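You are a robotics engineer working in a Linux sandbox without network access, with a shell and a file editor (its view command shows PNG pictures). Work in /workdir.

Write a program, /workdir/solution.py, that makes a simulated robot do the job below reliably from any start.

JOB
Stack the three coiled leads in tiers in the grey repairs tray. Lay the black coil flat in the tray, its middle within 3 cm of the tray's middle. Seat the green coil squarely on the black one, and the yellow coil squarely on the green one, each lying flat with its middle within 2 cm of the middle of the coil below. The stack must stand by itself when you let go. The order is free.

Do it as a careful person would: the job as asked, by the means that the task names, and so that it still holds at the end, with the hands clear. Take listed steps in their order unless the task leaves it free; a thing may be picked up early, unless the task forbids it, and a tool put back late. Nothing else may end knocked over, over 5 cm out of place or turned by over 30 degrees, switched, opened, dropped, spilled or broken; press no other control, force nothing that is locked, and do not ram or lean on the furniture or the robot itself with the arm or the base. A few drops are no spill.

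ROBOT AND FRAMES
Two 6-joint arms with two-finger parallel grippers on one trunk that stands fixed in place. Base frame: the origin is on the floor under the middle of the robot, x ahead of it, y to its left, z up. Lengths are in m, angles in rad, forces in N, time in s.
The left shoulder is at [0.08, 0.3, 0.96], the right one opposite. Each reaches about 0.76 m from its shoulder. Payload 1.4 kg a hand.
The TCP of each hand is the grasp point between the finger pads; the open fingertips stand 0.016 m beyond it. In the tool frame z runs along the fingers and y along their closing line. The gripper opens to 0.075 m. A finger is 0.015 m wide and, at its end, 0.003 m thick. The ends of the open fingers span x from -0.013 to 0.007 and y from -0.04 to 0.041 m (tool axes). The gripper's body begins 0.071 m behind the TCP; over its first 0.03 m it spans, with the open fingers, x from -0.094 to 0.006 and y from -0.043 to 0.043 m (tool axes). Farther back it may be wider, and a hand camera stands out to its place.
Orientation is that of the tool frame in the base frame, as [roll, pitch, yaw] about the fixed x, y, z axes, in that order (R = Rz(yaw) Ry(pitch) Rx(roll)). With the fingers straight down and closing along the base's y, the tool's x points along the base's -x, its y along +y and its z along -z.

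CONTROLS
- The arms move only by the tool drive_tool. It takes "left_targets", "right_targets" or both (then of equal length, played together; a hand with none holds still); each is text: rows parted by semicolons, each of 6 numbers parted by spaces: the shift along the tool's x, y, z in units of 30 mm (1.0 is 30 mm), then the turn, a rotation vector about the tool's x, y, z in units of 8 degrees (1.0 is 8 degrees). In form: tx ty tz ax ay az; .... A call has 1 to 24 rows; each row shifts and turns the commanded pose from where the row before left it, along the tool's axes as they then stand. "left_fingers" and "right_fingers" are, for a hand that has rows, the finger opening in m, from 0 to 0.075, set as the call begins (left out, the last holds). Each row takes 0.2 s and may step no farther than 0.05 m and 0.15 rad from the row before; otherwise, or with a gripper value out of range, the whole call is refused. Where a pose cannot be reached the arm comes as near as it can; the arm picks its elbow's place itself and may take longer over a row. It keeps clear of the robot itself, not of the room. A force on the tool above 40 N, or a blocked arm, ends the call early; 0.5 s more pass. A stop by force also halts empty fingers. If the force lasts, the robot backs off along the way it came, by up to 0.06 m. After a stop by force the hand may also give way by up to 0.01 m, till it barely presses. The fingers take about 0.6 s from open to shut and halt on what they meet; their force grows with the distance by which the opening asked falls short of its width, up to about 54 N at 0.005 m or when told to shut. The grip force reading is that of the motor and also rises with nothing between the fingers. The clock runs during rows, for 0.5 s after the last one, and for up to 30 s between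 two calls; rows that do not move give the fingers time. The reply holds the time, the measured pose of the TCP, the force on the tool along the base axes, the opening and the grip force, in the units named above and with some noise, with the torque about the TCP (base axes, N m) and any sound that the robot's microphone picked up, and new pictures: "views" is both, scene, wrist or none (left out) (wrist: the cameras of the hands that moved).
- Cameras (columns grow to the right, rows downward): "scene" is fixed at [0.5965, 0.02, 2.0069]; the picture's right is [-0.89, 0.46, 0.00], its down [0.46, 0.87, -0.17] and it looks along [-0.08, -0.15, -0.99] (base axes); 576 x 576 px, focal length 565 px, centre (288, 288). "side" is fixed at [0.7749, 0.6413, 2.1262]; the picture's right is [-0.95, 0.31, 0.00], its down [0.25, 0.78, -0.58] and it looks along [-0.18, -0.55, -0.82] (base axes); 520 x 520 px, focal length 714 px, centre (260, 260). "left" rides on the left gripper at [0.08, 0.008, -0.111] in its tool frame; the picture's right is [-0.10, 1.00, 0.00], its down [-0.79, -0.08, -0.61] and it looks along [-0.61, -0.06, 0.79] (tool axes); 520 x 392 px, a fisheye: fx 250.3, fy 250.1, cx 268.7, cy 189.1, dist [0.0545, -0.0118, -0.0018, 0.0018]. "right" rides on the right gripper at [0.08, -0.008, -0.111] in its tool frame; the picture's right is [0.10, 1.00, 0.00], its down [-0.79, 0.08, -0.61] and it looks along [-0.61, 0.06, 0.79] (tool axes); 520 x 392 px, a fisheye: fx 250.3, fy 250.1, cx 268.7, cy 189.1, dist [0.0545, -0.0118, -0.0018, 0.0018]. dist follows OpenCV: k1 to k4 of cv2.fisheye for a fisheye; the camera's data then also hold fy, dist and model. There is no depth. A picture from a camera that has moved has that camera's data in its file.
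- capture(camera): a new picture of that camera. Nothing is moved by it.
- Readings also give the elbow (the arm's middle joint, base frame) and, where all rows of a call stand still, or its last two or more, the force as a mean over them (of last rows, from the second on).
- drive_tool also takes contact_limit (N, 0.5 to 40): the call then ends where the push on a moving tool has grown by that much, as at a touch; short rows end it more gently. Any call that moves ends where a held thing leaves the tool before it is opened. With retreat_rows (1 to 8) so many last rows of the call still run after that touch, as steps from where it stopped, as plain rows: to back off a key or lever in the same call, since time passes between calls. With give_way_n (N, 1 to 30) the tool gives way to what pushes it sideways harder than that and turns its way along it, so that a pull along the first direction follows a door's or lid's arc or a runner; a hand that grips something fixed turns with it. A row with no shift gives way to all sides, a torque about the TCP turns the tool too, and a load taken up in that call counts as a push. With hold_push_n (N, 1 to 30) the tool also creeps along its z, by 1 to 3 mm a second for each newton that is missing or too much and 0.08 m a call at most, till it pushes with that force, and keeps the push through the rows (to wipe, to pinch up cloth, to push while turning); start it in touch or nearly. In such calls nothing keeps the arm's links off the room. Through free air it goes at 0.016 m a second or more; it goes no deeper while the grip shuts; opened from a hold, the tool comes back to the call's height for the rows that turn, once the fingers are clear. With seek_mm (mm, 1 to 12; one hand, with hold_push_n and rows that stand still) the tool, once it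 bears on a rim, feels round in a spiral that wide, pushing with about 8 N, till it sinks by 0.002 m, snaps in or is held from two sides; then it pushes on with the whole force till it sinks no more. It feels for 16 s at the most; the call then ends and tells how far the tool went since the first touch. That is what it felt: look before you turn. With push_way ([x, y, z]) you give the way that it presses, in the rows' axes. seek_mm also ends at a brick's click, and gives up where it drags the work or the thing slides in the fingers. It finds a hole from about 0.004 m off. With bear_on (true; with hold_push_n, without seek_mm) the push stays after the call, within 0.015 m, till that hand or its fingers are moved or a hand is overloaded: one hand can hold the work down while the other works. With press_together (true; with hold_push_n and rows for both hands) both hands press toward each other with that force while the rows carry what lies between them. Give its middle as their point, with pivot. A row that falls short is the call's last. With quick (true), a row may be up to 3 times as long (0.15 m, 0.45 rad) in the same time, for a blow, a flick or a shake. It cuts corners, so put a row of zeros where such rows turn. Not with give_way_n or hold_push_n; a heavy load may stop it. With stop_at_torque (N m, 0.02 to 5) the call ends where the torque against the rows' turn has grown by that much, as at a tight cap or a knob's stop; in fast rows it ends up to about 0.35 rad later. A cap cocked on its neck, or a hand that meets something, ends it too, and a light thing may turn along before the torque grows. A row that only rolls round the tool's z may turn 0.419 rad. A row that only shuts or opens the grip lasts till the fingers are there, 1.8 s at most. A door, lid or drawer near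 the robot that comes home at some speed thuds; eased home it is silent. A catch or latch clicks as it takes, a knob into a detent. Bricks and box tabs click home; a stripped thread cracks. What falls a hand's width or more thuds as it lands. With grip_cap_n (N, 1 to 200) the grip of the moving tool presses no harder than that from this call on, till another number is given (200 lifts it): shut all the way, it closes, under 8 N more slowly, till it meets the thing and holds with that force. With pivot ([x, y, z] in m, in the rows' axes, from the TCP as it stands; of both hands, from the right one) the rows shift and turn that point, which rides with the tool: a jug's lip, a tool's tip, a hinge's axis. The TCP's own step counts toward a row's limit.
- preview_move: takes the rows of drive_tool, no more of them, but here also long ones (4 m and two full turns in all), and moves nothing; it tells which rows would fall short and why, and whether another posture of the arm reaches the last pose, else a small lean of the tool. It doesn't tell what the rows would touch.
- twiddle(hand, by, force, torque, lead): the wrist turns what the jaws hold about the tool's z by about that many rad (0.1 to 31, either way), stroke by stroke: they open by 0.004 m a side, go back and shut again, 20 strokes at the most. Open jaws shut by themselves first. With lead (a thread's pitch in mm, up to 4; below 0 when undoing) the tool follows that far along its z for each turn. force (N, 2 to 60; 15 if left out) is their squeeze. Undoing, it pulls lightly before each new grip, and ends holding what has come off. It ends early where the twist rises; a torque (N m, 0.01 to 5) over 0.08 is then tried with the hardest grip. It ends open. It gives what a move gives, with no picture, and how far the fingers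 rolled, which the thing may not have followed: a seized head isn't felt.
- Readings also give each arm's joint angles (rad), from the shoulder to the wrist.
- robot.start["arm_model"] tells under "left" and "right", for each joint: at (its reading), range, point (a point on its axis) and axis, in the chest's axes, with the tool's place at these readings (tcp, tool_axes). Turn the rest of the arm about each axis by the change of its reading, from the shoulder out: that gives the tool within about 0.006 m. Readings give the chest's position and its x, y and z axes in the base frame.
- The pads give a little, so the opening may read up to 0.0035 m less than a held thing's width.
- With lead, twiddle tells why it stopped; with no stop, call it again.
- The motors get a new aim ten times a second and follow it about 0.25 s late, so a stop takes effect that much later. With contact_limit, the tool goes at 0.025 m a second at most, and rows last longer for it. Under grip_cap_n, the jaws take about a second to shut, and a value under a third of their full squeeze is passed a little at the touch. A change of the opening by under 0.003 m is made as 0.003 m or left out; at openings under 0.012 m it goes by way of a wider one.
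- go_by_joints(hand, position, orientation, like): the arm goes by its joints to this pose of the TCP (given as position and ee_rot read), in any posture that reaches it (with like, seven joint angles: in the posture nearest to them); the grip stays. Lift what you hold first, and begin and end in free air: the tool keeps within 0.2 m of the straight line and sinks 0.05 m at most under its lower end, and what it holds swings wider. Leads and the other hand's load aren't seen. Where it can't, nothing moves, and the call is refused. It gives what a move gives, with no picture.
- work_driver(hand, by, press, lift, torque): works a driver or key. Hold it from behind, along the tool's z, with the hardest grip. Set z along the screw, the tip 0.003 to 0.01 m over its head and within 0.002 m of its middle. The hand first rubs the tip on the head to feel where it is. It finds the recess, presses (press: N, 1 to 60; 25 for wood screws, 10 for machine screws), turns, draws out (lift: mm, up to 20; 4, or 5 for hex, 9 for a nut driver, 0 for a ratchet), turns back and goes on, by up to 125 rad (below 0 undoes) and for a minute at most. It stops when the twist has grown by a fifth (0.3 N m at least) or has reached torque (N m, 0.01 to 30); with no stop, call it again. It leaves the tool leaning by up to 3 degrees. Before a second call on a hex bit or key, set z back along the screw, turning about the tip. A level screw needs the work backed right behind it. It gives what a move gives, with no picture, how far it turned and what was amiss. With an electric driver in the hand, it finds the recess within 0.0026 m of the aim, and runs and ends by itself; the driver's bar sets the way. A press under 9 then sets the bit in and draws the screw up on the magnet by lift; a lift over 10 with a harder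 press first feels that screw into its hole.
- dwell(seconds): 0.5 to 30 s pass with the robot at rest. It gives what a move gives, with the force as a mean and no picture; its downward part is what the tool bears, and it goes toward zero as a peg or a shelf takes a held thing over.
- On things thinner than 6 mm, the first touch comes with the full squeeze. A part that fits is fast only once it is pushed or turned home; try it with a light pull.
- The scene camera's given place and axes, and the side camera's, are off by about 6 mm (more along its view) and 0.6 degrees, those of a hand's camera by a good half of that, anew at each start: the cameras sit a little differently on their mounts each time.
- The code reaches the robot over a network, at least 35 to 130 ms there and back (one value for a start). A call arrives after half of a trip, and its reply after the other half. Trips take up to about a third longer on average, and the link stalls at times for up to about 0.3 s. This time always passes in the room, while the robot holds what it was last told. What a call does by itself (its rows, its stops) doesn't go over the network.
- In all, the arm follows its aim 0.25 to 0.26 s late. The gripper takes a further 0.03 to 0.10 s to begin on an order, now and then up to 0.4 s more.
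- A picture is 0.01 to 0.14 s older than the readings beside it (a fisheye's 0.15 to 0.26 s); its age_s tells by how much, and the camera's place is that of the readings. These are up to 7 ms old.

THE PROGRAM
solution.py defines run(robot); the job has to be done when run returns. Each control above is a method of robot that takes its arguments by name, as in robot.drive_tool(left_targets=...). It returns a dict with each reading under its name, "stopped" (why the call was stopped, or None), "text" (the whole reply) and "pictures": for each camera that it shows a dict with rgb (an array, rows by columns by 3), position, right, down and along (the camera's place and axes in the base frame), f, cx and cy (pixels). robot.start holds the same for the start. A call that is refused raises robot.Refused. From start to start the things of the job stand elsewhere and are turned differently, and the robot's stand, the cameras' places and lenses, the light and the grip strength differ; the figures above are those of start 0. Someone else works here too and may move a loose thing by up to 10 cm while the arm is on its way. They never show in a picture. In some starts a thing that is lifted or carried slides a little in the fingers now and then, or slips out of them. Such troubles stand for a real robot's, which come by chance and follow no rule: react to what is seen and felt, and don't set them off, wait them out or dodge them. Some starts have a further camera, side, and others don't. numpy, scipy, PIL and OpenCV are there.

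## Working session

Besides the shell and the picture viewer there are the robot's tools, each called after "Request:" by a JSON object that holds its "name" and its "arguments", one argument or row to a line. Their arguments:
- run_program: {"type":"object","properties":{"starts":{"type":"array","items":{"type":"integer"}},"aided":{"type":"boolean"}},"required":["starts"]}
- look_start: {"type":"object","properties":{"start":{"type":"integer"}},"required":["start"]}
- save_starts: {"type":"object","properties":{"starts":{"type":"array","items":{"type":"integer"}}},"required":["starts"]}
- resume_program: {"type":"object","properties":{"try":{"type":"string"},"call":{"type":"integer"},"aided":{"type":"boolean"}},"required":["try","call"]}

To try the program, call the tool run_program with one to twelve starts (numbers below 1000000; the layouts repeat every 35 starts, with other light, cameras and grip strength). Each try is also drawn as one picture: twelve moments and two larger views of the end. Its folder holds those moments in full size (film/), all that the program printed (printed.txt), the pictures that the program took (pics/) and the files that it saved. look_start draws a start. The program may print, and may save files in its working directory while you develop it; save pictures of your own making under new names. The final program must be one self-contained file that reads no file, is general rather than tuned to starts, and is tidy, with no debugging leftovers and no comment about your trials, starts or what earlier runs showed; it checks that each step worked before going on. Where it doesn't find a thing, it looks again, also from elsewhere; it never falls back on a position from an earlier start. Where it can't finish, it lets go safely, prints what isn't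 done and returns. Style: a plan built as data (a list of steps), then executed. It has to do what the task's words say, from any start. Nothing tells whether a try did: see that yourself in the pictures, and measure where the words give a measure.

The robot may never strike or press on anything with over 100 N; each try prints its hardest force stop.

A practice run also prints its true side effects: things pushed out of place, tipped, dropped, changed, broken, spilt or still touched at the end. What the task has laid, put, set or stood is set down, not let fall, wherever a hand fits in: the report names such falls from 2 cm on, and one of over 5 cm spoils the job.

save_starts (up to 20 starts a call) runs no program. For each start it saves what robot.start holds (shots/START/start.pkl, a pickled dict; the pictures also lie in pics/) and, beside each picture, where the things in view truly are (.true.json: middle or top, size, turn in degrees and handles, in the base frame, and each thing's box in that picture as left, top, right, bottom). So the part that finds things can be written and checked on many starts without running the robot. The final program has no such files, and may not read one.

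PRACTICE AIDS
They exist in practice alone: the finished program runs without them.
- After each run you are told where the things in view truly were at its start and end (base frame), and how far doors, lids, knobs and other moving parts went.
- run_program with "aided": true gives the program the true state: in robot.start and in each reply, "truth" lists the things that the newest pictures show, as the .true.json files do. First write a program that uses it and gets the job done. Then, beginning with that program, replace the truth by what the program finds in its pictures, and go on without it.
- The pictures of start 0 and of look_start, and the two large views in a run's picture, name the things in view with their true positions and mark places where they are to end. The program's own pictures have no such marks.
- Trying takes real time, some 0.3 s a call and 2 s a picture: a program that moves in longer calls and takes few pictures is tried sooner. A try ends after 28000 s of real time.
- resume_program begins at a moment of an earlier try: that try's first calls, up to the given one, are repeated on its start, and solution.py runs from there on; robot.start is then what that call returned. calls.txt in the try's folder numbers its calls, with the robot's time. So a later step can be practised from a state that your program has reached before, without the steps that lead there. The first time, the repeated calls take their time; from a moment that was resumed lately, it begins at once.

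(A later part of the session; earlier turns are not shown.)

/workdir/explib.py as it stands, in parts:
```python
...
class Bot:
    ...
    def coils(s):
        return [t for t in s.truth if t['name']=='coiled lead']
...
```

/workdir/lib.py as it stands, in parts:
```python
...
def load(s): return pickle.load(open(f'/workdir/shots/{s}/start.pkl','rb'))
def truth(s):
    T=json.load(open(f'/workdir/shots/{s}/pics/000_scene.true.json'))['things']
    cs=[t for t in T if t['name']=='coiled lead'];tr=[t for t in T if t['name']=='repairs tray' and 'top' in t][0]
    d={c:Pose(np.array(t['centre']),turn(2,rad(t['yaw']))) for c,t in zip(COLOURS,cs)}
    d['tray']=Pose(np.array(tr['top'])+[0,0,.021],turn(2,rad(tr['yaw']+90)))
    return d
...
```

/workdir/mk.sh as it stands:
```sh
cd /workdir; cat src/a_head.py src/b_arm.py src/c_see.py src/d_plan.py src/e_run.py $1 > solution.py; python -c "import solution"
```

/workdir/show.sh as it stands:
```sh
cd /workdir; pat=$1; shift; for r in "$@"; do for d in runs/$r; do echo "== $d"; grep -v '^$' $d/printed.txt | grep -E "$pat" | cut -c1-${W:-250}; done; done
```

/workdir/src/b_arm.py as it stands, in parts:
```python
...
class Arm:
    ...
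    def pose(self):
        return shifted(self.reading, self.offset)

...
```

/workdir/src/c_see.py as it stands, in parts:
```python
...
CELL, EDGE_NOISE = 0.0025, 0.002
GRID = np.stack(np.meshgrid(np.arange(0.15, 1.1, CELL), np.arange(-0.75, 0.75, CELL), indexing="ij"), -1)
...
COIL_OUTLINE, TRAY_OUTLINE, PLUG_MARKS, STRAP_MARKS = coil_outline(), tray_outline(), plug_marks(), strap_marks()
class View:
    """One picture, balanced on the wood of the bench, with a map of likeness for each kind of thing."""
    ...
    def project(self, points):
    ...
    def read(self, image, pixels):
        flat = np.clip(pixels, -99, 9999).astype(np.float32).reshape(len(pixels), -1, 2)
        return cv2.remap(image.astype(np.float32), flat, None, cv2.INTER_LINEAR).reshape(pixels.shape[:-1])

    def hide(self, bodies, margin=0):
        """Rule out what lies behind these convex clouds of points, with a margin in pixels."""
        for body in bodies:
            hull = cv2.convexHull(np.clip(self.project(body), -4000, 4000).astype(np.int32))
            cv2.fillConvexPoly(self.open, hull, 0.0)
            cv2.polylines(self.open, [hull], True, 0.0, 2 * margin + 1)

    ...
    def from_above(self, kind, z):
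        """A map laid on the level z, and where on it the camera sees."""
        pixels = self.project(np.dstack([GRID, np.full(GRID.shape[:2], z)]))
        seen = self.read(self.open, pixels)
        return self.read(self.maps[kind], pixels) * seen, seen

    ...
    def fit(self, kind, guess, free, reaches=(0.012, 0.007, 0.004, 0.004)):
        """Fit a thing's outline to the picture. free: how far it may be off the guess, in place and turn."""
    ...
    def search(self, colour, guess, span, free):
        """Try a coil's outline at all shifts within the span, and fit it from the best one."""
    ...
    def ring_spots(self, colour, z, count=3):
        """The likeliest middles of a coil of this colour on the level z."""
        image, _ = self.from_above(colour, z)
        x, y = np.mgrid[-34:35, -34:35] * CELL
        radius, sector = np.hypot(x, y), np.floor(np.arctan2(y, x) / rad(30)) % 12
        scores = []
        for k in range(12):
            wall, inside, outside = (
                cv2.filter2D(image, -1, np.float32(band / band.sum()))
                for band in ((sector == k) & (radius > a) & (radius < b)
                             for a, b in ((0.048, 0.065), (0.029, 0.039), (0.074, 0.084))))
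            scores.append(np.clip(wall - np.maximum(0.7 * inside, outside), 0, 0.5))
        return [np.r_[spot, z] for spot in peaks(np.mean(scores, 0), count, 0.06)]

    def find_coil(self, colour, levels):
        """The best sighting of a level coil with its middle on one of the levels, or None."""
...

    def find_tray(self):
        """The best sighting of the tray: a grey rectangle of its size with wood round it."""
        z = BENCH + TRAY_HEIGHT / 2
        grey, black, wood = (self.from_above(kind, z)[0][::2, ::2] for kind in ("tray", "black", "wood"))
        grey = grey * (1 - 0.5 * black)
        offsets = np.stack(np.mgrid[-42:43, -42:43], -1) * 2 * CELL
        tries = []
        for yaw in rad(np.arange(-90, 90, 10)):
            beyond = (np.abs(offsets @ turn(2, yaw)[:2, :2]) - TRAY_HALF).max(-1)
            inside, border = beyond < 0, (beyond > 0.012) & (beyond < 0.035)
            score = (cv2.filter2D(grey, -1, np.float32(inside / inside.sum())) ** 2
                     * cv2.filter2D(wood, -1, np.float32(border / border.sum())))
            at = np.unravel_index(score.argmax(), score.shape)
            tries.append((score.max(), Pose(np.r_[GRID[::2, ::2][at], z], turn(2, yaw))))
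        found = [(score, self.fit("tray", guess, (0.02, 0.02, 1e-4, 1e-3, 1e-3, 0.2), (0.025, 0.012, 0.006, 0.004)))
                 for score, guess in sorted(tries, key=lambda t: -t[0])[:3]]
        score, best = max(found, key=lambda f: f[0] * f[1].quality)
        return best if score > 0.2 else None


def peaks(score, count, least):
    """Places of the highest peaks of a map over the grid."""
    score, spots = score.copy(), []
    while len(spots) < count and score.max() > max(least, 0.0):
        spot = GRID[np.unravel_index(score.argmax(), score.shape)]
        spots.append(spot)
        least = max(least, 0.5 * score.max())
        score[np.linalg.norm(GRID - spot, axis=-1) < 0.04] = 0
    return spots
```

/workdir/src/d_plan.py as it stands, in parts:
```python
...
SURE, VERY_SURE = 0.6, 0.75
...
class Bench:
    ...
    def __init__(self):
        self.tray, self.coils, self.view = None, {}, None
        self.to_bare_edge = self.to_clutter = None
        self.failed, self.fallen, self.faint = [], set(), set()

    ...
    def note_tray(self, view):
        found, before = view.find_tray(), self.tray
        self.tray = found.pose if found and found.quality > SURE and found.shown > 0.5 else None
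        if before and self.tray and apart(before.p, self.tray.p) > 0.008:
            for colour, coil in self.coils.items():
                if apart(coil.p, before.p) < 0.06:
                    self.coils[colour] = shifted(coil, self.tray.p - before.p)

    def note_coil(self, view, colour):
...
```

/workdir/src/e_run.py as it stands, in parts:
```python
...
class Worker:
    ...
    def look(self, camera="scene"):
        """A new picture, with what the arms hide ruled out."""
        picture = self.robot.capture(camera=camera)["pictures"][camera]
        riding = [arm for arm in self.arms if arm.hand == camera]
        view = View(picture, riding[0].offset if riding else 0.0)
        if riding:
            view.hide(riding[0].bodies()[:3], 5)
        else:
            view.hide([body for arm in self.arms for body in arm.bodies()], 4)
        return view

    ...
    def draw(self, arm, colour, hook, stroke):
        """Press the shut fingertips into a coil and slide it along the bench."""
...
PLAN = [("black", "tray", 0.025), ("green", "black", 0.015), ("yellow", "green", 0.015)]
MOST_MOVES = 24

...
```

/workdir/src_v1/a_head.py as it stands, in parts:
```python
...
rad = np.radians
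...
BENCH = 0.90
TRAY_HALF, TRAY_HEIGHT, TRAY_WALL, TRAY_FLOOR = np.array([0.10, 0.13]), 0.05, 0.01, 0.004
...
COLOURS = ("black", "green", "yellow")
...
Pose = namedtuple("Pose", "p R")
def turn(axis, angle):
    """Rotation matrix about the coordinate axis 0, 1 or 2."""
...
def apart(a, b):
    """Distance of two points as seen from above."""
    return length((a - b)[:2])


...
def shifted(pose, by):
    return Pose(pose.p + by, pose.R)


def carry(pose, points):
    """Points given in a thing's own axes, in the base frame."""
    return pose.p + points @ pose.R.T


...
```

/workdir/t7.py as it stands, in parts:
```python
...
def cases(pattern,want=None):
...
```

View /workdir/v/a.png

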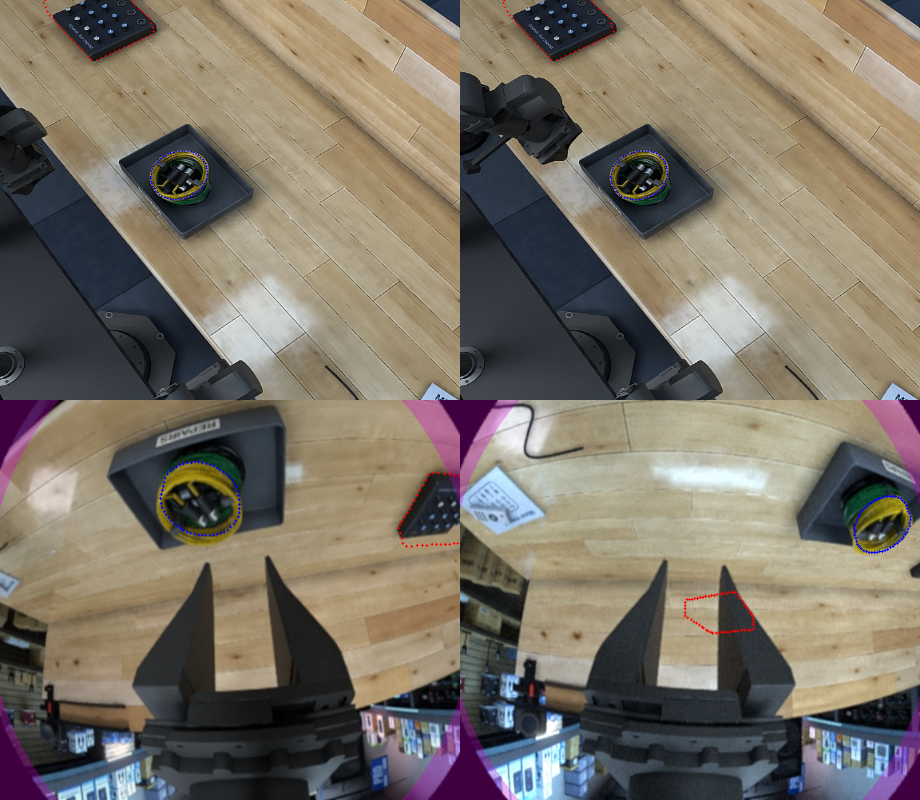

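```bash
cd /workdir; python - <<'E'
s=open('src/c_see.py').read()
a=s.index('    def find_tray(');b=s.index('def peaks(')
s=s[:a]+'''    def find_tray(self, near=None):
        """The best sighting of the tray, anywhere or near a place: a grey rectangle of its size with wood round it."""
        z, grid = BENCH + TRAY_HEIGHT / 2, GRID[::2, ::2]
        grey, black, green, yellow, wood = (self.from_above(kind, z)[0][::2, ::2] for kind in ("tray", *COLOURS, "wood"))
        filling = grey * (1 - 0.5 * black) if near is None else np.maximum(grey, np.maximum(green, yellow))
        offsets = np.stack(np.mgrid[-42:43, -42:43], -1) * 2 * CELL
        yaws, scores = rad(np.arange(-90, 90, 10)), []
        for yaw in yaws:
            beyond = (np.abs(offsets @ turn(2, yaw)[:2, :2]) - TRAY_HALF).max(-1)
            inside, border = beyond < 0, (beyond > 0.012) & (beyond < 0.035)
            scores.append(cv2.filter2D(filling, -1, np.float32(inside / inside.sum())) ** 2
                          * cv2.filter2D(wood, -1, np.float32(border / border.sum())))
        scores = np.array(scores) * (1 if near is None else np.linalg.norm(grid - near[:2], axis=-1) < 0.16)
        found = []
        for cell in peaks(scores.max(0), 2, 0.2, 20):
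            for k in np.argsort(-scores[:, cell[0], cell[1]])[:3]:
                seen = self.fit("tray", Pose(np.r_[grid[cell], z], turn(2, yaws[k])),
                                (0.02, 0.02, 1e-4, 1e-3, 1e-3, 0.2), (0.025, 0.012, 0.006, 0.004))
                found.append((scores[k][cell] * seen.quality * seen.shown, seen))
        return max(found, key=lambda option: option[0], default=(0, None))[1]


def peaks(score, count, least, gap):
    """The cells of a map's highest peaks, at least so high and so many cells apart."""
    score, cells = score.astype(np.float32), []
    while len(cells) < count and score.max() > least:
        cells.append(np.unravel_index(score.argmax(), score.shape))
        least = max(least, 0.5 * score.max())
        cv2.circle(score, (int(cells[-1][1]), int(cells[-1][0])), gap, 0.0, -1)
    return cells
'''
s=s.replace("return [np.r_[spot, z] for spot in peaks(np.mean(scores, 0), count, 0.06)]","return [np.r_[GRID[cell], z] for cell in peaks(np.mean(scores, 0), count, 0.06, 16)]")
open('src/c_see.py','w').write(s)
s=open('src/d_plan.py').read()
s=s.replace('''        found, before = view.find_tray(), self.tray
        self.tray = found.pose if found and found.quality > SURE and found.shown > 0.5 else None
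        if before and self.tray and apart(before.p, self.tray.p) > 0.008:
            for colour, coil in self.coils.items():
                if apart(coil.p, before.p) < 0.06:
                    self.coils[colour] = shifted(coil, self.tray.p - before.p)
''','''        """Once seen, the tray is sought near that place. The coils in it move with it."""
        before = self.last_tray
        found = view.find_tray(before and before.p)
        self.tray = found.pose if found and found.quality > SURE and found.shown > 0.5 else None
        if before and self.tray and apart(before.p, self.tray.p) > 0.008:
            for colour, coil in self.coils.items():
                if apart(coil.p, before.p) < 0.06:
                    self.coils[colour] = shifted(coil, self.tray.p - before.p)
        self.last_tray = self.tray or before
''')
s=s.replace("self.tray, self.coils, self.view = None, {}, None","self.tray, self.last_tray, self.coils, self.view = None, None, {}, None")
open('src/d_plan.py','w').write(s)
s=open('src/e_run.py').read()
s=s.replace("MOST_MOVES = 24","MOST_MOVES = 40")
open('src/e_run.py','w').write(s)
E
cat > t12.py <<'E'
src=open('lib.py').read();exec(src)
import inspect
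code=open('src/c_see.py').read().replace("        return max(found, key=lambda option: option[0], default=(0, None))[1]","        return found")
exec(code)
for cam in ('scene','side'):
  rows=[]
  for s in range(40):
    d=load(s);T=truth(s);v=View(d['pictures'][cam]);F=v.find_tray()
    good=[(a,f) for a,f in F if apart(f.pose.p,T['tray'].p)<.05];bad=[(a,f) for a,f in F if apart(f.pose.p,T['tray'].p)>=.05]
    g=max([a for a,f in good],default=0);b=max([a for a,f in bad],default=0);rows.append((g,b))
    if b>.6*g or g<.25: print(cam,s,'good %.2f bad %.2f'%(g,b),[(f.pose.p[:2].round(2).tolist(),round(f.quality,2),round(f.shown,2)) for a,f in (good[:1]+bad[:1])])
  print(cam,np.min(rows,0),np.median(rows,0))
E
python t12.py
```

```text
scene [0.4532 0.    ] [0.8402 0.    ]
side 5 good 0.23 bad 0.25 [([0.55, -0.05], np.float64(0.48), np.float64(1.0)), ([0.7, 0.57], np.float64(0.45), np.float64(1.0))]
side 13 good 0.37 bad 0.22 [([0.53, -0.12], np.float64(0.45), np.float64(1.0)), ([0.67, 0.49], np.float64(0.55), np.float64(0.85))]
side [0.2296 0.    ] [0.6862 0.05  ]
```

```bash
cd /workdir; cat > sum3.py <<'E'
import re,sys,glob,numpy as np
V=lambda s:np.array([int(x) for x in s.split()])
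for d in sorted(sum([glob.glob('runs/'+p) for p in sys.argv[1:]],[])):
    L=[l.rstrip() for l in open(d+'/printed.txt') if l.strip()];pend=None;hov=None
    for l in L:
        w=l.split()
        if w[0]=='LAY': col=w[2];hand=w[1][0];hov=None;ns=0
        elif w[0].startswith('see@') and w[1]=='scene':
            m=re.search(r'q([\d.]+) s([\d.]+) \[(.*?)\](?:T\[(.*?)\] tilt (\d+))?',l);hov=m;ns+=1
        elif w[0]=='release' and hov: pend=(V(re.search(r'\[(.*?)\]',l)[1]),w[w.index('tilt')+1],w[-1])
        elif w[0]=='SURVEY' and pend:
            m=re.search(col+r' \[(.*?)\] t\d+ T\[(.*?)\]',l)
            if m and hov[4]:
                sf,tf,sh,th=V(m[1]),V(m[2]),V(hov[3]),V(hov[4]);e=(sf-pend[0])[:2]
                if np.hypot(*e)>=float(5): print(d[5:],hand,col,'err',e,'= sight',((sf-tf)-(sh-th))[:2],'+ move',((tf-th)-(pend[0]-sh))[:2],'q',hov[1],'s',hov[2],'n',ns,'tilt plan',pend[1],'hover true',hov[5],'dz',(th-sh)[2],'h',pend[2])
            pend=None
E
python sum3.py '013*'
```

```text
013_start15 l black err [ 5 -5] = sight [ 3 -3] + move [ 2 -2] q 0.81 s 0.72 n 2 tilt plan 0 hover true 6 dz -12 h 15
013_start15 r green err [ 6 -3] = sight [ 2 -5] + move [4 2] q 0.94 s 0.73 n 2 tilt plan 0 hover true 3 dz -11 h 11
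013_start17 l black err [5 0] = sight [1 0] + move [4 0] q 0.92 s 0.75 n 2 tilt plan 14 hover true 21 dz -6 h 4
013_start17 r yellow err [6 5] = sight [1 3] + move [5 2] q 0.78 s 0.77 n 2 tilt plan 10 hover true 14 dz 4 h -1
013_start18 r green err [5 1] = sight [ 0 -2] + move [5 3] q 0.84 s 0.67 n 1 tilt plan 12 hover true 17 dz -7 h 6
013_start18 l yellow err [0 8] = sight [3 4] + move [-3  4] q 0.86 s 0.70 n 3 tilt plan 4 hover true 10 dz 15 h -13
013_start2 r yellow err [-5  2] = sight [0 3] + move [-5 -1] q 0.91 s 0.55 n 2 tilt plan 0 hover true 1 dz 9 h -7
013_start23 l black err [-5  2] = sight [-2  1] + move [-3  1] q 0.85 s 0.60 n 2 tilt plan 0 hover true 2 dz 4 h -2
013_start27 r green err [1 5] = sight [1 2] + move [0 3] q 0.84 s 0.72 n 3 tilt plan 2 hover true 4 dz -7 h 3
013_start27 r yellow err [ 6 -1] = sight [3 3] + move [ 3 -4] q 0.96 s 0.68 n 1 tilt plan 8 hover true 8 dz -3 h 1
013_start28 l green err [-6 -6] = sight [ 0 -6] + move [-6  0] q 0.93 s 0.35 n 2 tilt plan 0 hover true 4 dz 10 h -6
013_start28 r yellow err [15 34] = sight [ 8 27] + move [7 7] q 0.99 s 0.55 n 2 tilt plan 0 hover true 2 dz -1 h 3
013_start34 l black err [ 5 -3] = sight [-1  2] + move [ 6 -5] q 0.92 s 0.68 n 1 tilt plan 0 hover true 4 dz -9 h 7
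013_start34 r yellow err [-5 -3] = sight [-1 -1] + move [-4 -2] q 0.83 s 0.62 n 2 tilt plan 0 hover true 3 dz 6 h -1
013_start4 l black err [5 2] = sight [2 2] + move [3 0] q 0.94 s 0.52 n 1 tilt plan 0 hover true 1 dz -4 h 1
013_start4 r green err [ 6 -1] = sight [4 0] + move [ 2 -1] q 0.92 s 0.63 n 2 tilt plan 4 hover true 6 dz -7 h 5
013_start8 r green err [5 0] = sight [ 3 -8] + move [2 8] q 0.91 s 0.60 n 1 tilt plan 0 hover true 3 dz -2 h -5
013_start8 r yellow err [-4 -3] = sight [-1 -2] + move [-3 -1] q 0.93 s 0.62 n 1 tilt plan 2 hover true 3 dz -4 h 2
```

```bash
cd /workdir; W=260 sh show.sh '.' '013_start8' | grep -B9 -A8 CHANGED | grep -v 'go \[' ; W=150 sh show.sh '.' '013_start34' | grep -B3 -A3 '!!'
```

```text
 TAKE right green angle -155 pitch 47 reach 0.527
    see@47 wrist green d [-12 -5 1] [-0. -2.  0.] q0.96 s0.70 
    see@49 wrist green d [-1 0 0] [-1. -3.  0.] q0.92 s1.00 
   take -> True w 0.0166 err [1 -2 2] read z 938 F [-1.7, 1.2, 1.5]
 LAY right green black
    see@55 wrist green d [-2 2 -5] [-1. -3.  0.] q0.92 s0.85 
    see@56 scene green d [-5 -6 0] [-0. -0. -1.] q0.91 s0.60 [656 -104 985]T[651 -102 983] tilt 3
   CHANGED T[659 -99 919] tilt 0
   PUT BACK w 0.0166
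   release [589 -439 915] tilt 0 reach 0.519 offset [5 -9 -13] high -5
   lay -> False
     go [529 15 942] err [0 -1 -1] F [0.2, -1.2, 1.0] w 0.0155 
     go [529 15 927] err [4 -6 10] F [2.3, -2.9, 3.4] w 0.0155 
   release [526 -43 919] tilt 0 reach 0.570 offset [8 30 -3] high 7
      !! call 19 ["left hand out of reach, approached as far as the arm can: row 1 (row 1: the arm can't take that pose from this posture; short by 0.
     go [533 9 978] err [-4 6 -32] F [1.7, -2.7, -1.1] w 0.0355 
   lay -> True
     go [240 300 1010] err [-4 7 -22] F [1.7, -0.9, 2.2] w 0.0355 
```

```bash
cd /workdir; python - <<'E'
exec(open('t7.py').read().split("if __name__")[0])
for e in pickle.load(open('runs/013_start34/log.pkl','rb')):
    if e[0]=='follow' and 15<=e[1]<=21: print(e[1],e[4],'goal',e[5].round(2),'aim',e[6].round(2),'read',e[12].round(2),'path0',e[11][0].round(2))
for d,n,v,c,g,a,r,q,tr in cases('013_start8',lambda w,c,n,d:n==56):
    v.hide([carry(r,COIL_OUTLINE)],3)
    t=Pose(np.array([.679,-.104,.925]),turn(2,0));t=v.find_tray(t.p);print(t)
    for l in open('runs/013_start8/printed.txt'):
        if l.startswith('SURVEY call 4'): print(l[:200])
    b=Pose(np.array([.664,-.101,.919]),turn(2,rad(111)));f=v.fit('black',b,(0.01,0.01,1e-4,1e-3,1e-3,0.02));print(f.pose.p,f[1:]);f2=v.find_coil('black',[.919]);print(f2.pose.p,f2[1:])
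    im=draw(v,[('tray',t.pose,(0,0,255)),('black',f.pose,(0,255,255)),('black',f2.pose,(255,0,255))],3);x,y=(v.project(b.p[None])[0]*3).astype(int)
    cv2.imwrite('v/a.png',im[max(y-300,0):y+300,max(x-300,0):x+300])
E
```

```text
17 True goal [-0.69  0.76  1.02  0.76  0.45 -0.57] aim [-0.69  0.75  1.04  0.71  0.45 -0.58] read [-0.69  0.75  1.05  0.73  0.45 -0.57] path0 [-0.69  0.77  0.82  0.94  0.45 -0.56]
18 True goal [-0.69  0.76  1.08  0.7   0.45 -0.57] aim [-0.69  0.77  1.1   0.67  0.45 -0.56] read [-0.69  0.75  1.08  0.67  0.45 -0.57] path0 [-0.69  0.75  1.05  0.72  0.45 -0.57]
20 True goal [-0.69  0.76  0.89  0.84  0.45 -0.57] aim [-0.69  0.76  0.91  0.82  0.45 -0.57] read [-0.69  0.72  1.08  0.7   0.44 -0.57] path0 [-0.69  0.75  1.02  0.72  0.45 -0.57]
21 True goal [-0.17 -0.39  1.99  1.33  0.03 -0.16] aim [-0.16 -0.4   2.01  1.31  0.03 -0.16] read [-0.13 -0.43  2.1   1.25  0.03 -0.13] path0 [-0.69  0.73  0.98  0.8   0.44 -0.57]
None
SURVEY call 45 t72 tray [679 -105]  | green [589 -439 915] t0 T[581 -429 915] tilt 0 | yellow [807 -363 915] t0 T[798 -355 915] tilt 0 | black [663 -103 919] t0 T[659 -99 919] tilt 0

[ 0.6494 -0.0884  0.919 ] (np.float64(0.28729137393193505), np.float64(0.45))
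[ 0.1484 -0.7226  0.9191] (np.float64(0.2098213892287168), np.float64(1.0))Traceback (most recent call last):
  File "<stdin>", line 10, in <module>
AttributeError: 'NoneType' object has no attribute 'pose'
```

```bash
cd /workdir; ls; cat mk.sh; wc -l src/*.py dbg.py; cat src/a_head.py src/b_arm.py
```

```text
ana3.py
avg.py
col.py
dbg.py
dbgx.py
e1.py
e2.py
e3.py
e4.py
e5.py
explib.py
kin.py
kin0.py
lib.py
mk.sh
mont.py
o1.txt
o2.txt
pics
runs
shots
show.sh
solution.py
src
src_v1
start0
sum.py
sum2.py
sum3.py
summ.py
t1.py
t10.py
t11.py
t12.py
t2.py
t3.py
t4.py
t5.py
t6.py
t7.py
t8.py
t9.py
tile.py
v
x1.py
x2.py
zoom.py
zoom2.py
cd /workdir; cat src/a_head.py src/b_arm.py src/c_see.py src/d_plan.py src/e_run.py $1 > solution.py; python -c "import solution"
   94 src/a_head.py
  188 src/b_arm.py
  249 src/c_see.py
  321 src/d_plan.py
  287 src/e_run.py
   62 dbg.py
 1201 total
"""Stack three coiled leads in the repairs tray: black, then green, then yellow."""

from collections import namedtuple

import cv2
import numpy as np
from scipy.optimize import linprog
from scipy.spatial.transform import Rotation

rad = np.radians
UP = np.array([0.0, 0.0, 1.0])
FLAT = np.array([1.0, 1.0, 0.0])

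BENCH = 0.90
TRAY_HALF, TRAY_HEIGHT, TRAY_WALL, TRAY_FLOOR = np.array([0.10, 0.13]), 0.05, 0.01, 0.004
COIL_HEIGHT, COIL_WALL, COIL_WEIGHT = 0.03, 0.016, 1.7
COIL_MIDLINE = np.array([0.0545, 0.0615])
COIL_REACH = COIL_MIDLINE.max() + COIL_WALL / 2
COLOURS = ("black", "green", "yellow")


# ---------------------------------------------------------------- poses

Pose = namedtuple("Pose", "p R")


def turn(axis, angle):
    """Rotation matrix about the coordinate axis 0, 1 or 2."""
    c, s = np.cos(angle), np.sin(angle)
    i, j = (axis + 1) % 3, (axis + 2) % 3
    m = np.eye(3)
    m[i, i], m[i, j], m[j, i], m[j, j] = c, -s, s, c
    return m


def rotvec(matrix):
    return Rotation.from_matrix(matrix).as_rotvec()


def rotation(vector):
    return Rotation.from_rotvec(vector).as_matrix()


def length(v):
    return float(np.linalg.norm(v))


def unit(v):
    return v / max(length(v), 1e-9)


def bearing(v):
    return np.arctan2(v[1], v[0])


def apart(a, b):
    """Distance of two points as seen from above."""
    return length((a - b)[:2])


def ramp(value, zero, one):
    return np.clip((value - zero) / (one - zero), 0.0, 1.0)


def block(xs, ys, zs):
    return np.stack(np.meshgrid(xs, ys, zs), -1).reshape(-1, 3)


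def compose(a, b):
    return Pose(a.p + a.R @ b.p, a.R @ b.R)


def inverse(a):
    return Pose(-a.R.T @ a.p, a.R.T)


def shifted(pose, by):
    return Pose(pose.p + by, pose.R)


def carry(pose, points):
    """Points given in a thing's own axes, in the base frame."""
    return pose.p + points @ pose.R.T


def tilt_of(pose):
    return np.arccos(min(1.0, abs(pose.R[2, 2])))


def between(a, b, step, step_turn=0.11):
    """Poses on the straight way from pose a (left out) to pose b."""
    twist = rotvec(a.R.T @ b.R)
    n = max(1, int(np.ceil(max(length(b.p - a.p) / step, length(twist) / step_turn))))
    return [Pose(a.p + (b.p - a.p) * k / n, a.R @ rotation(twist * k / n)) for k in range(1, n + 1)]


# ---------------------------------------------------------------- arms

HANDS = ("left", "right")
ARM_BASE = {"left": np.array([0.06, 0.3, 0.96]), "right": np.array([0.06, -0.3, 0.96])}
SHOULDER_OUT, UPPER_ARM, WRIST_LINK = 0.02, 0.264, 0.074
FOREARM, FOREARM_BEND = np.hypot(0.245, 0.06), np.arctan2(0.06, 0.245)
WRIST_TO_TCP = np.array([0.044, 0.0, 0.1663])
FINGERTIP = 0.016
FINGERS_DOWN = np.diag([-1.0, 1.0, -1.0])
TOOL_AT_ZERO = np.array([[0.0, 0.0, 1.0], [0.0, 1.0, 0.0], [-1.0, 0.0, 0.0]])
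LEAST_BEND = 0.24
JOINT_LOW = np.array([-2.5, -1.5, FOREARM_BEND + LEAST_BEND, -1.5, -1.5, -2.02])
JOINT_HIGH = np.array([2.5, 2.0, 3.0, 1.5, 1.5, 2.02])
JOINT_LEEWAY = np.array([0.03, 0.03, 0.05, 0.025, 0.025, 0.025])
STIFFNESS = np.array([80.0, 80.0, 80.0, 10.0, 9.0, 9.0])
FRICTION_LAG = np.array([0.003, 0.012, 0.008, 0.007, 0.005, 0.005])
HAND_DROOP = np.array([-0.02, 0.0, -0.11]), -0.8 * UP


def hand_parts(opening):
    """The hand as convex clouds of points in the tool frame: two fingers, the body and the camera."""
    stations = ((FINGERTIP, -0.008, 0.003), (0.006, -0.012, 0.005), (-0.004, -0.016, 0.008), (-0.015, -0.027, 0.014),
                (-0.027, -0.039, 0.020), (-0.04, -0.052, 0.027), (-0.055, -0.067, 0.031))
    fingers = [np.vstack([block(np.linspace(back, 0.007, 3), side * (opening / 2 + np.array([0, thick])), z)
                          for z, back, thick in stations]) for side in (-1, 1)]
    body = block(np.linspace(-0.094, 0.006, 6), np.linspace(-0.048, 0.048, 5), (-0.071, -0.09, -0.11, -0.135, -0.16))
    camera = np.vstack([block((0.071, 0.088, 0.105), (-0.025, 0.0, 0.025), (-0.104, -0.121, -0.138)),
                        block((0.02, 0.037, 0.054), (-0.015, 0.015), -0.113)])
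    return fingers + [body, camera]


def joints_for(hand, pose, least_bend=0.0):
    """Joint angles for a tool pose; beyond reach the elbow comes out at its least bend."""
    w = pose.p - pose.R @ WRIST_TO_TCP - ARM_BASE[hand]
    swing = bearing(w)
    m = turn(2, -swing) @ pose.R @ TOOL_AT_ZERO.T
    pitch = np.arctan2(-m[2, 0], m[0, 0])
    x = np.hypot(w[0], w[1]) - SHOULDER_OUT - WRIST_LINK * np.cos(pitch)
    z = w[2] + WRIST_LINK * np.sin(pitch)
    cosine = (x * x + z * z - UPPER_ARM ** 2 - FOREARM ** 2) / (2 * UPPER_ARM * FOREARM)
    bend = max(least_bend, np.arccos(min(1.0, max(-1.0, cosine))))
    lift = np.arctan2(x, z) - np.arctan2(FOREARM * np.sin(bend), UPPER_ARM + FOREARM * np.cos(bend))
    elbow = bend + FOREARM_BEND
    return np.array([swing, lift, elbow, pitch - lift - elbow + np.pi / 2,
                     np.arcsin(min(1.0, max(-1.0, m[1, 0]))), np.arctan2(-m[1, 2], m[1, 1])])


def pose_for(hand, q):
    """Tool pose at the given joint angles."""
    fore = q[1] + q[2] - FOREARM_BEND
    pitch = q[1] + q[2] + q[3] - np.pi / 2
    x = SHOULDER_OUT + UPPER_ARM * np.sin(q[1]) + FOREARM * np.sin(fore) + WRIST_LINK * np.cos(pitch)
    z = UPPER_ARM * np.cos(q[1]) + FOREARM * np.cos(fore) - WRIST_LINK * np.sin(pitch)
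    R = turn(2, q[0]) @ turn(1, pitch) @ turn(2, q[4]) @ turn(0, q[5]) @ TOOL_AT_ZERO
    return Pose(ARM_BASE[hand] + turn(2, q[0]) @ [x, 0.0, z] + R @ WRIST_TO_TCP, R)


def yielding(hand, q, point, force):
    """How far the soft joints give way to a force that acts on a point of the tool."""
    here = carry(pose_for(hand, q), point)
    levers = np.array([carry(pose_for(hand, q + nudge), point) - here for nudge in 1e-4 * np.eye(6)]) / 1e-4
    return levers @ force / STIFFNESS


class Arm:
    """One arm. Its poses are in the scene camera's frame, which lies off the readings by a learnt offset."""

    def __init__(self, robot, hand):
        self.robot, self.hand = robot, hand
        self.offset, self.trim, self.brace = np.zeros(3), np.zeros(3), np.zeros(6)
        self.burden, self.in_step = None, False
        self.take(robot.start)
        self.aim = self.reading

    def take(self, reply):
        self.reading = Pose(np.array(reply[self.hand + "_position"], float),
                            Rotation.from_euler("xyz", reply[self.hand + "_ee_rot"]).as_matrix())
        self.opening = reply[self.hand + "_grip_width"]

    @property
    def pose(self):
        return shifted(self.reading, self.offset)

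    def outward(self, point):
        """The level way from the shoulder to a point, and how far that is."""
        way = (point - self.offset - ARM_BASE[self.hand]) * FLAT
        return unit(way), length(way) - SHOULDER_OUT

    def joints(self, pose, least_bend=0.0):
        return joints_for(self.hand, shifted(pose, -self.offset), least_bend)

    def posture(self, pose):
        """The joint angles that the arm takes for a pose. Where it is too short, the hand leans outward."""
        if self.joints(pose)[2] < JOINT_LOW[2]:
            axis, lean = np.cross(self.outward(pose.p)[0], UP), 0.0
            for step in rad(12.0) / 2 ** np.arange(7):
                lean += step * (self.joints(Pose(pose.p, rotation((lean + step) * axis) @ pose.R))[2] < JOINT_LOW[2])
            pose = Pose(pose.p, rotation(lean * axis) @ pose.R)
        return np.clip(self.joints(pose, LEAST_BEND), JOINT_LOW, JOINT_HIGH)

    def nearest(self, pose):
        """The pose that the arm comes to when it is sent to this one."""
        return shifted(pose_for(self.hand, self.posture(pose)), self.offset)

    def strain(self, pose, spare=0.0):
        """A cost for joints near their ends; infinite if the pose, set farther out by spare, is out of reach."""
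        q = self.joints(shifted(pose, spare * self.outward(pose.p)[0]))
        slack = np.minimum(q - JOINT_LOW, JOINT_HIGH - q)
        return np.inf if slack.min() < 0 else float(np.sum(ramp(slack, 0.5, 0.0) ** 2))

    def bodies(self, pose=None):
        """Convex clouds that cover the hand and the arm's links."""
        pose = self.pose if pose is None else pose
        q, base = self.joints(pose), ARM_BASE[self.hand] + self.offset
        swing = turn(2, q[0])
        elbow = base + swing @ [SHOULDER_OUT + UPPER_ARM * np.sin(q[1]), 0.0, UPPER_ARM * np.cos(q[1])]
        wrist = pose.p - pose.R @ WRIST_TO_TCP
        knuckle = wrist - WRIST_LINK * swing @ turn(1, q[1] + q[2] + q[3] - np.pi / 2)[:, 0]
        ball, chain = 0.04 * block((-1, 1), (-1, 1), (-1, 1)) @ swing.T, (base, elbow, knuckle, wrist)
        return ([carry(pose, part) for part in hand_parts(self.opening)]
                + [np.vstack([a + ball, b + ball]) for a, b in zip(chain, chain[1:])])

    def call(self, control, **arguments):
        """Use a control and take the readings. False if it was refused, was stopped or fell short."""
        try:
            reply = getattr(self.robot, control)(**arguments)
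        except self.robot.Refused:
            return False
        self.take(reply)
        if reply["stopped"] or "out of reach" in reply["text"]:
            self.aim, self.brace, self.in_step = self.reading, np.zeros(6), False
            return False
        return True

    def send(self, aims, fingers=None):
        """Command a run of poses, given like the readings."""
        poses = [self.aim]
        for aim in aims:
            poses += between(poses[-1], aim, 0.048, 0.145)
        for k in range(0, len(poses) - 1, 24):
            part = poses[k:k + 25]
            rows = [np.r_[a.R.T @ (b.p - a.p) / 0.03, rotvec(a.R.T @ b.R) / rad(8)] for a, b in zip(part, part[1:])]
            arguments = {self.hand + "_targets": "; ".join(" ".join("%.5f" % v for v in row) for row in rows)}
            if fingers is not None:
                arguments[self.hand + "_fingers"] = fingers
            if not self.call("drive_tool", **arguments):
                return False
            self.aim = part[-1]
        return True

    def rest_at(self, pose):
        """Go to a pose nearby by the joints. That also brings the robot's commanded pose into step with the aim."""
        aim = shifted(pose, -self.offset)
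        if self.call("go_by_joints", hand=self.hand, position=aim.p.tolist(),
                     orientation=Rotation.from_matrix(aim.R).as_euler("xyz").tolist(),
                     like=list(self.robot.start[self.hand + "_joint angles"])):
            self.aim, self.brace, self.in_step = aim, np.zeros(6), True

    def follow(self, poses, free=True, fingers=None):
        """Go through the poses, each joint led by its friction and its burden. In free air the rest is learnt."""
        at, lead, aims = self.joints(self.pose), np.zeros(6), []
        for k, pose in enumerate(poses, 1):
            q = self.posture(pose)
            moves = np.abs(q - at) > 0.002
            lead = np.where(moves, np.sign(q - at) * FRICTION_LAG, lead)
            at = np.where(moves, q, at)
            wanted = -sum(yielding(self.hand, q, *load) for load in (HAND_DROOP, self.burden) if load)
            self.brace = self.brace + (wanted - self.brace) / max(min(4, len(poses)) - k + 1, 1)
            aim = shifted(pose_for(self.hand, q + lead + self.brace), self.trim)
            aim = joints_for(self.hand, aim, LEAST_BEND - JOINT_LEEWAY[2])
            aims.append(pose_for(self.hand, np.clip(aim, JOINT_LOW - JOINT_LEEWAY, JOINT_HIGH + JOINT_LEEWAY)))
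        arrived = self.send(aims + aims[-1:], fingers)
        if arrived and free:
            missed = pose_for(self.hand, q).p - self.reading.p
            self.trim = np.clip(self.trim + 0.6 * missed, -0.015, 0.015)
        return arrived

    def go(self, *stations, step=0.03, **options):
        """Straight lines through the stations, slowing at the end."""
        poses = [self.pose]
        for station in stations:
            poses += between(poses[-1], station, step)
        return self.follow(poses[1:-1] + between(poses[-2], poses[-1], max(step / 3, 0.004), 0.05), **options)

    def grip(self, opening, rows=3):
        return self.send([self.aim] * rows, fingers=opening)
```

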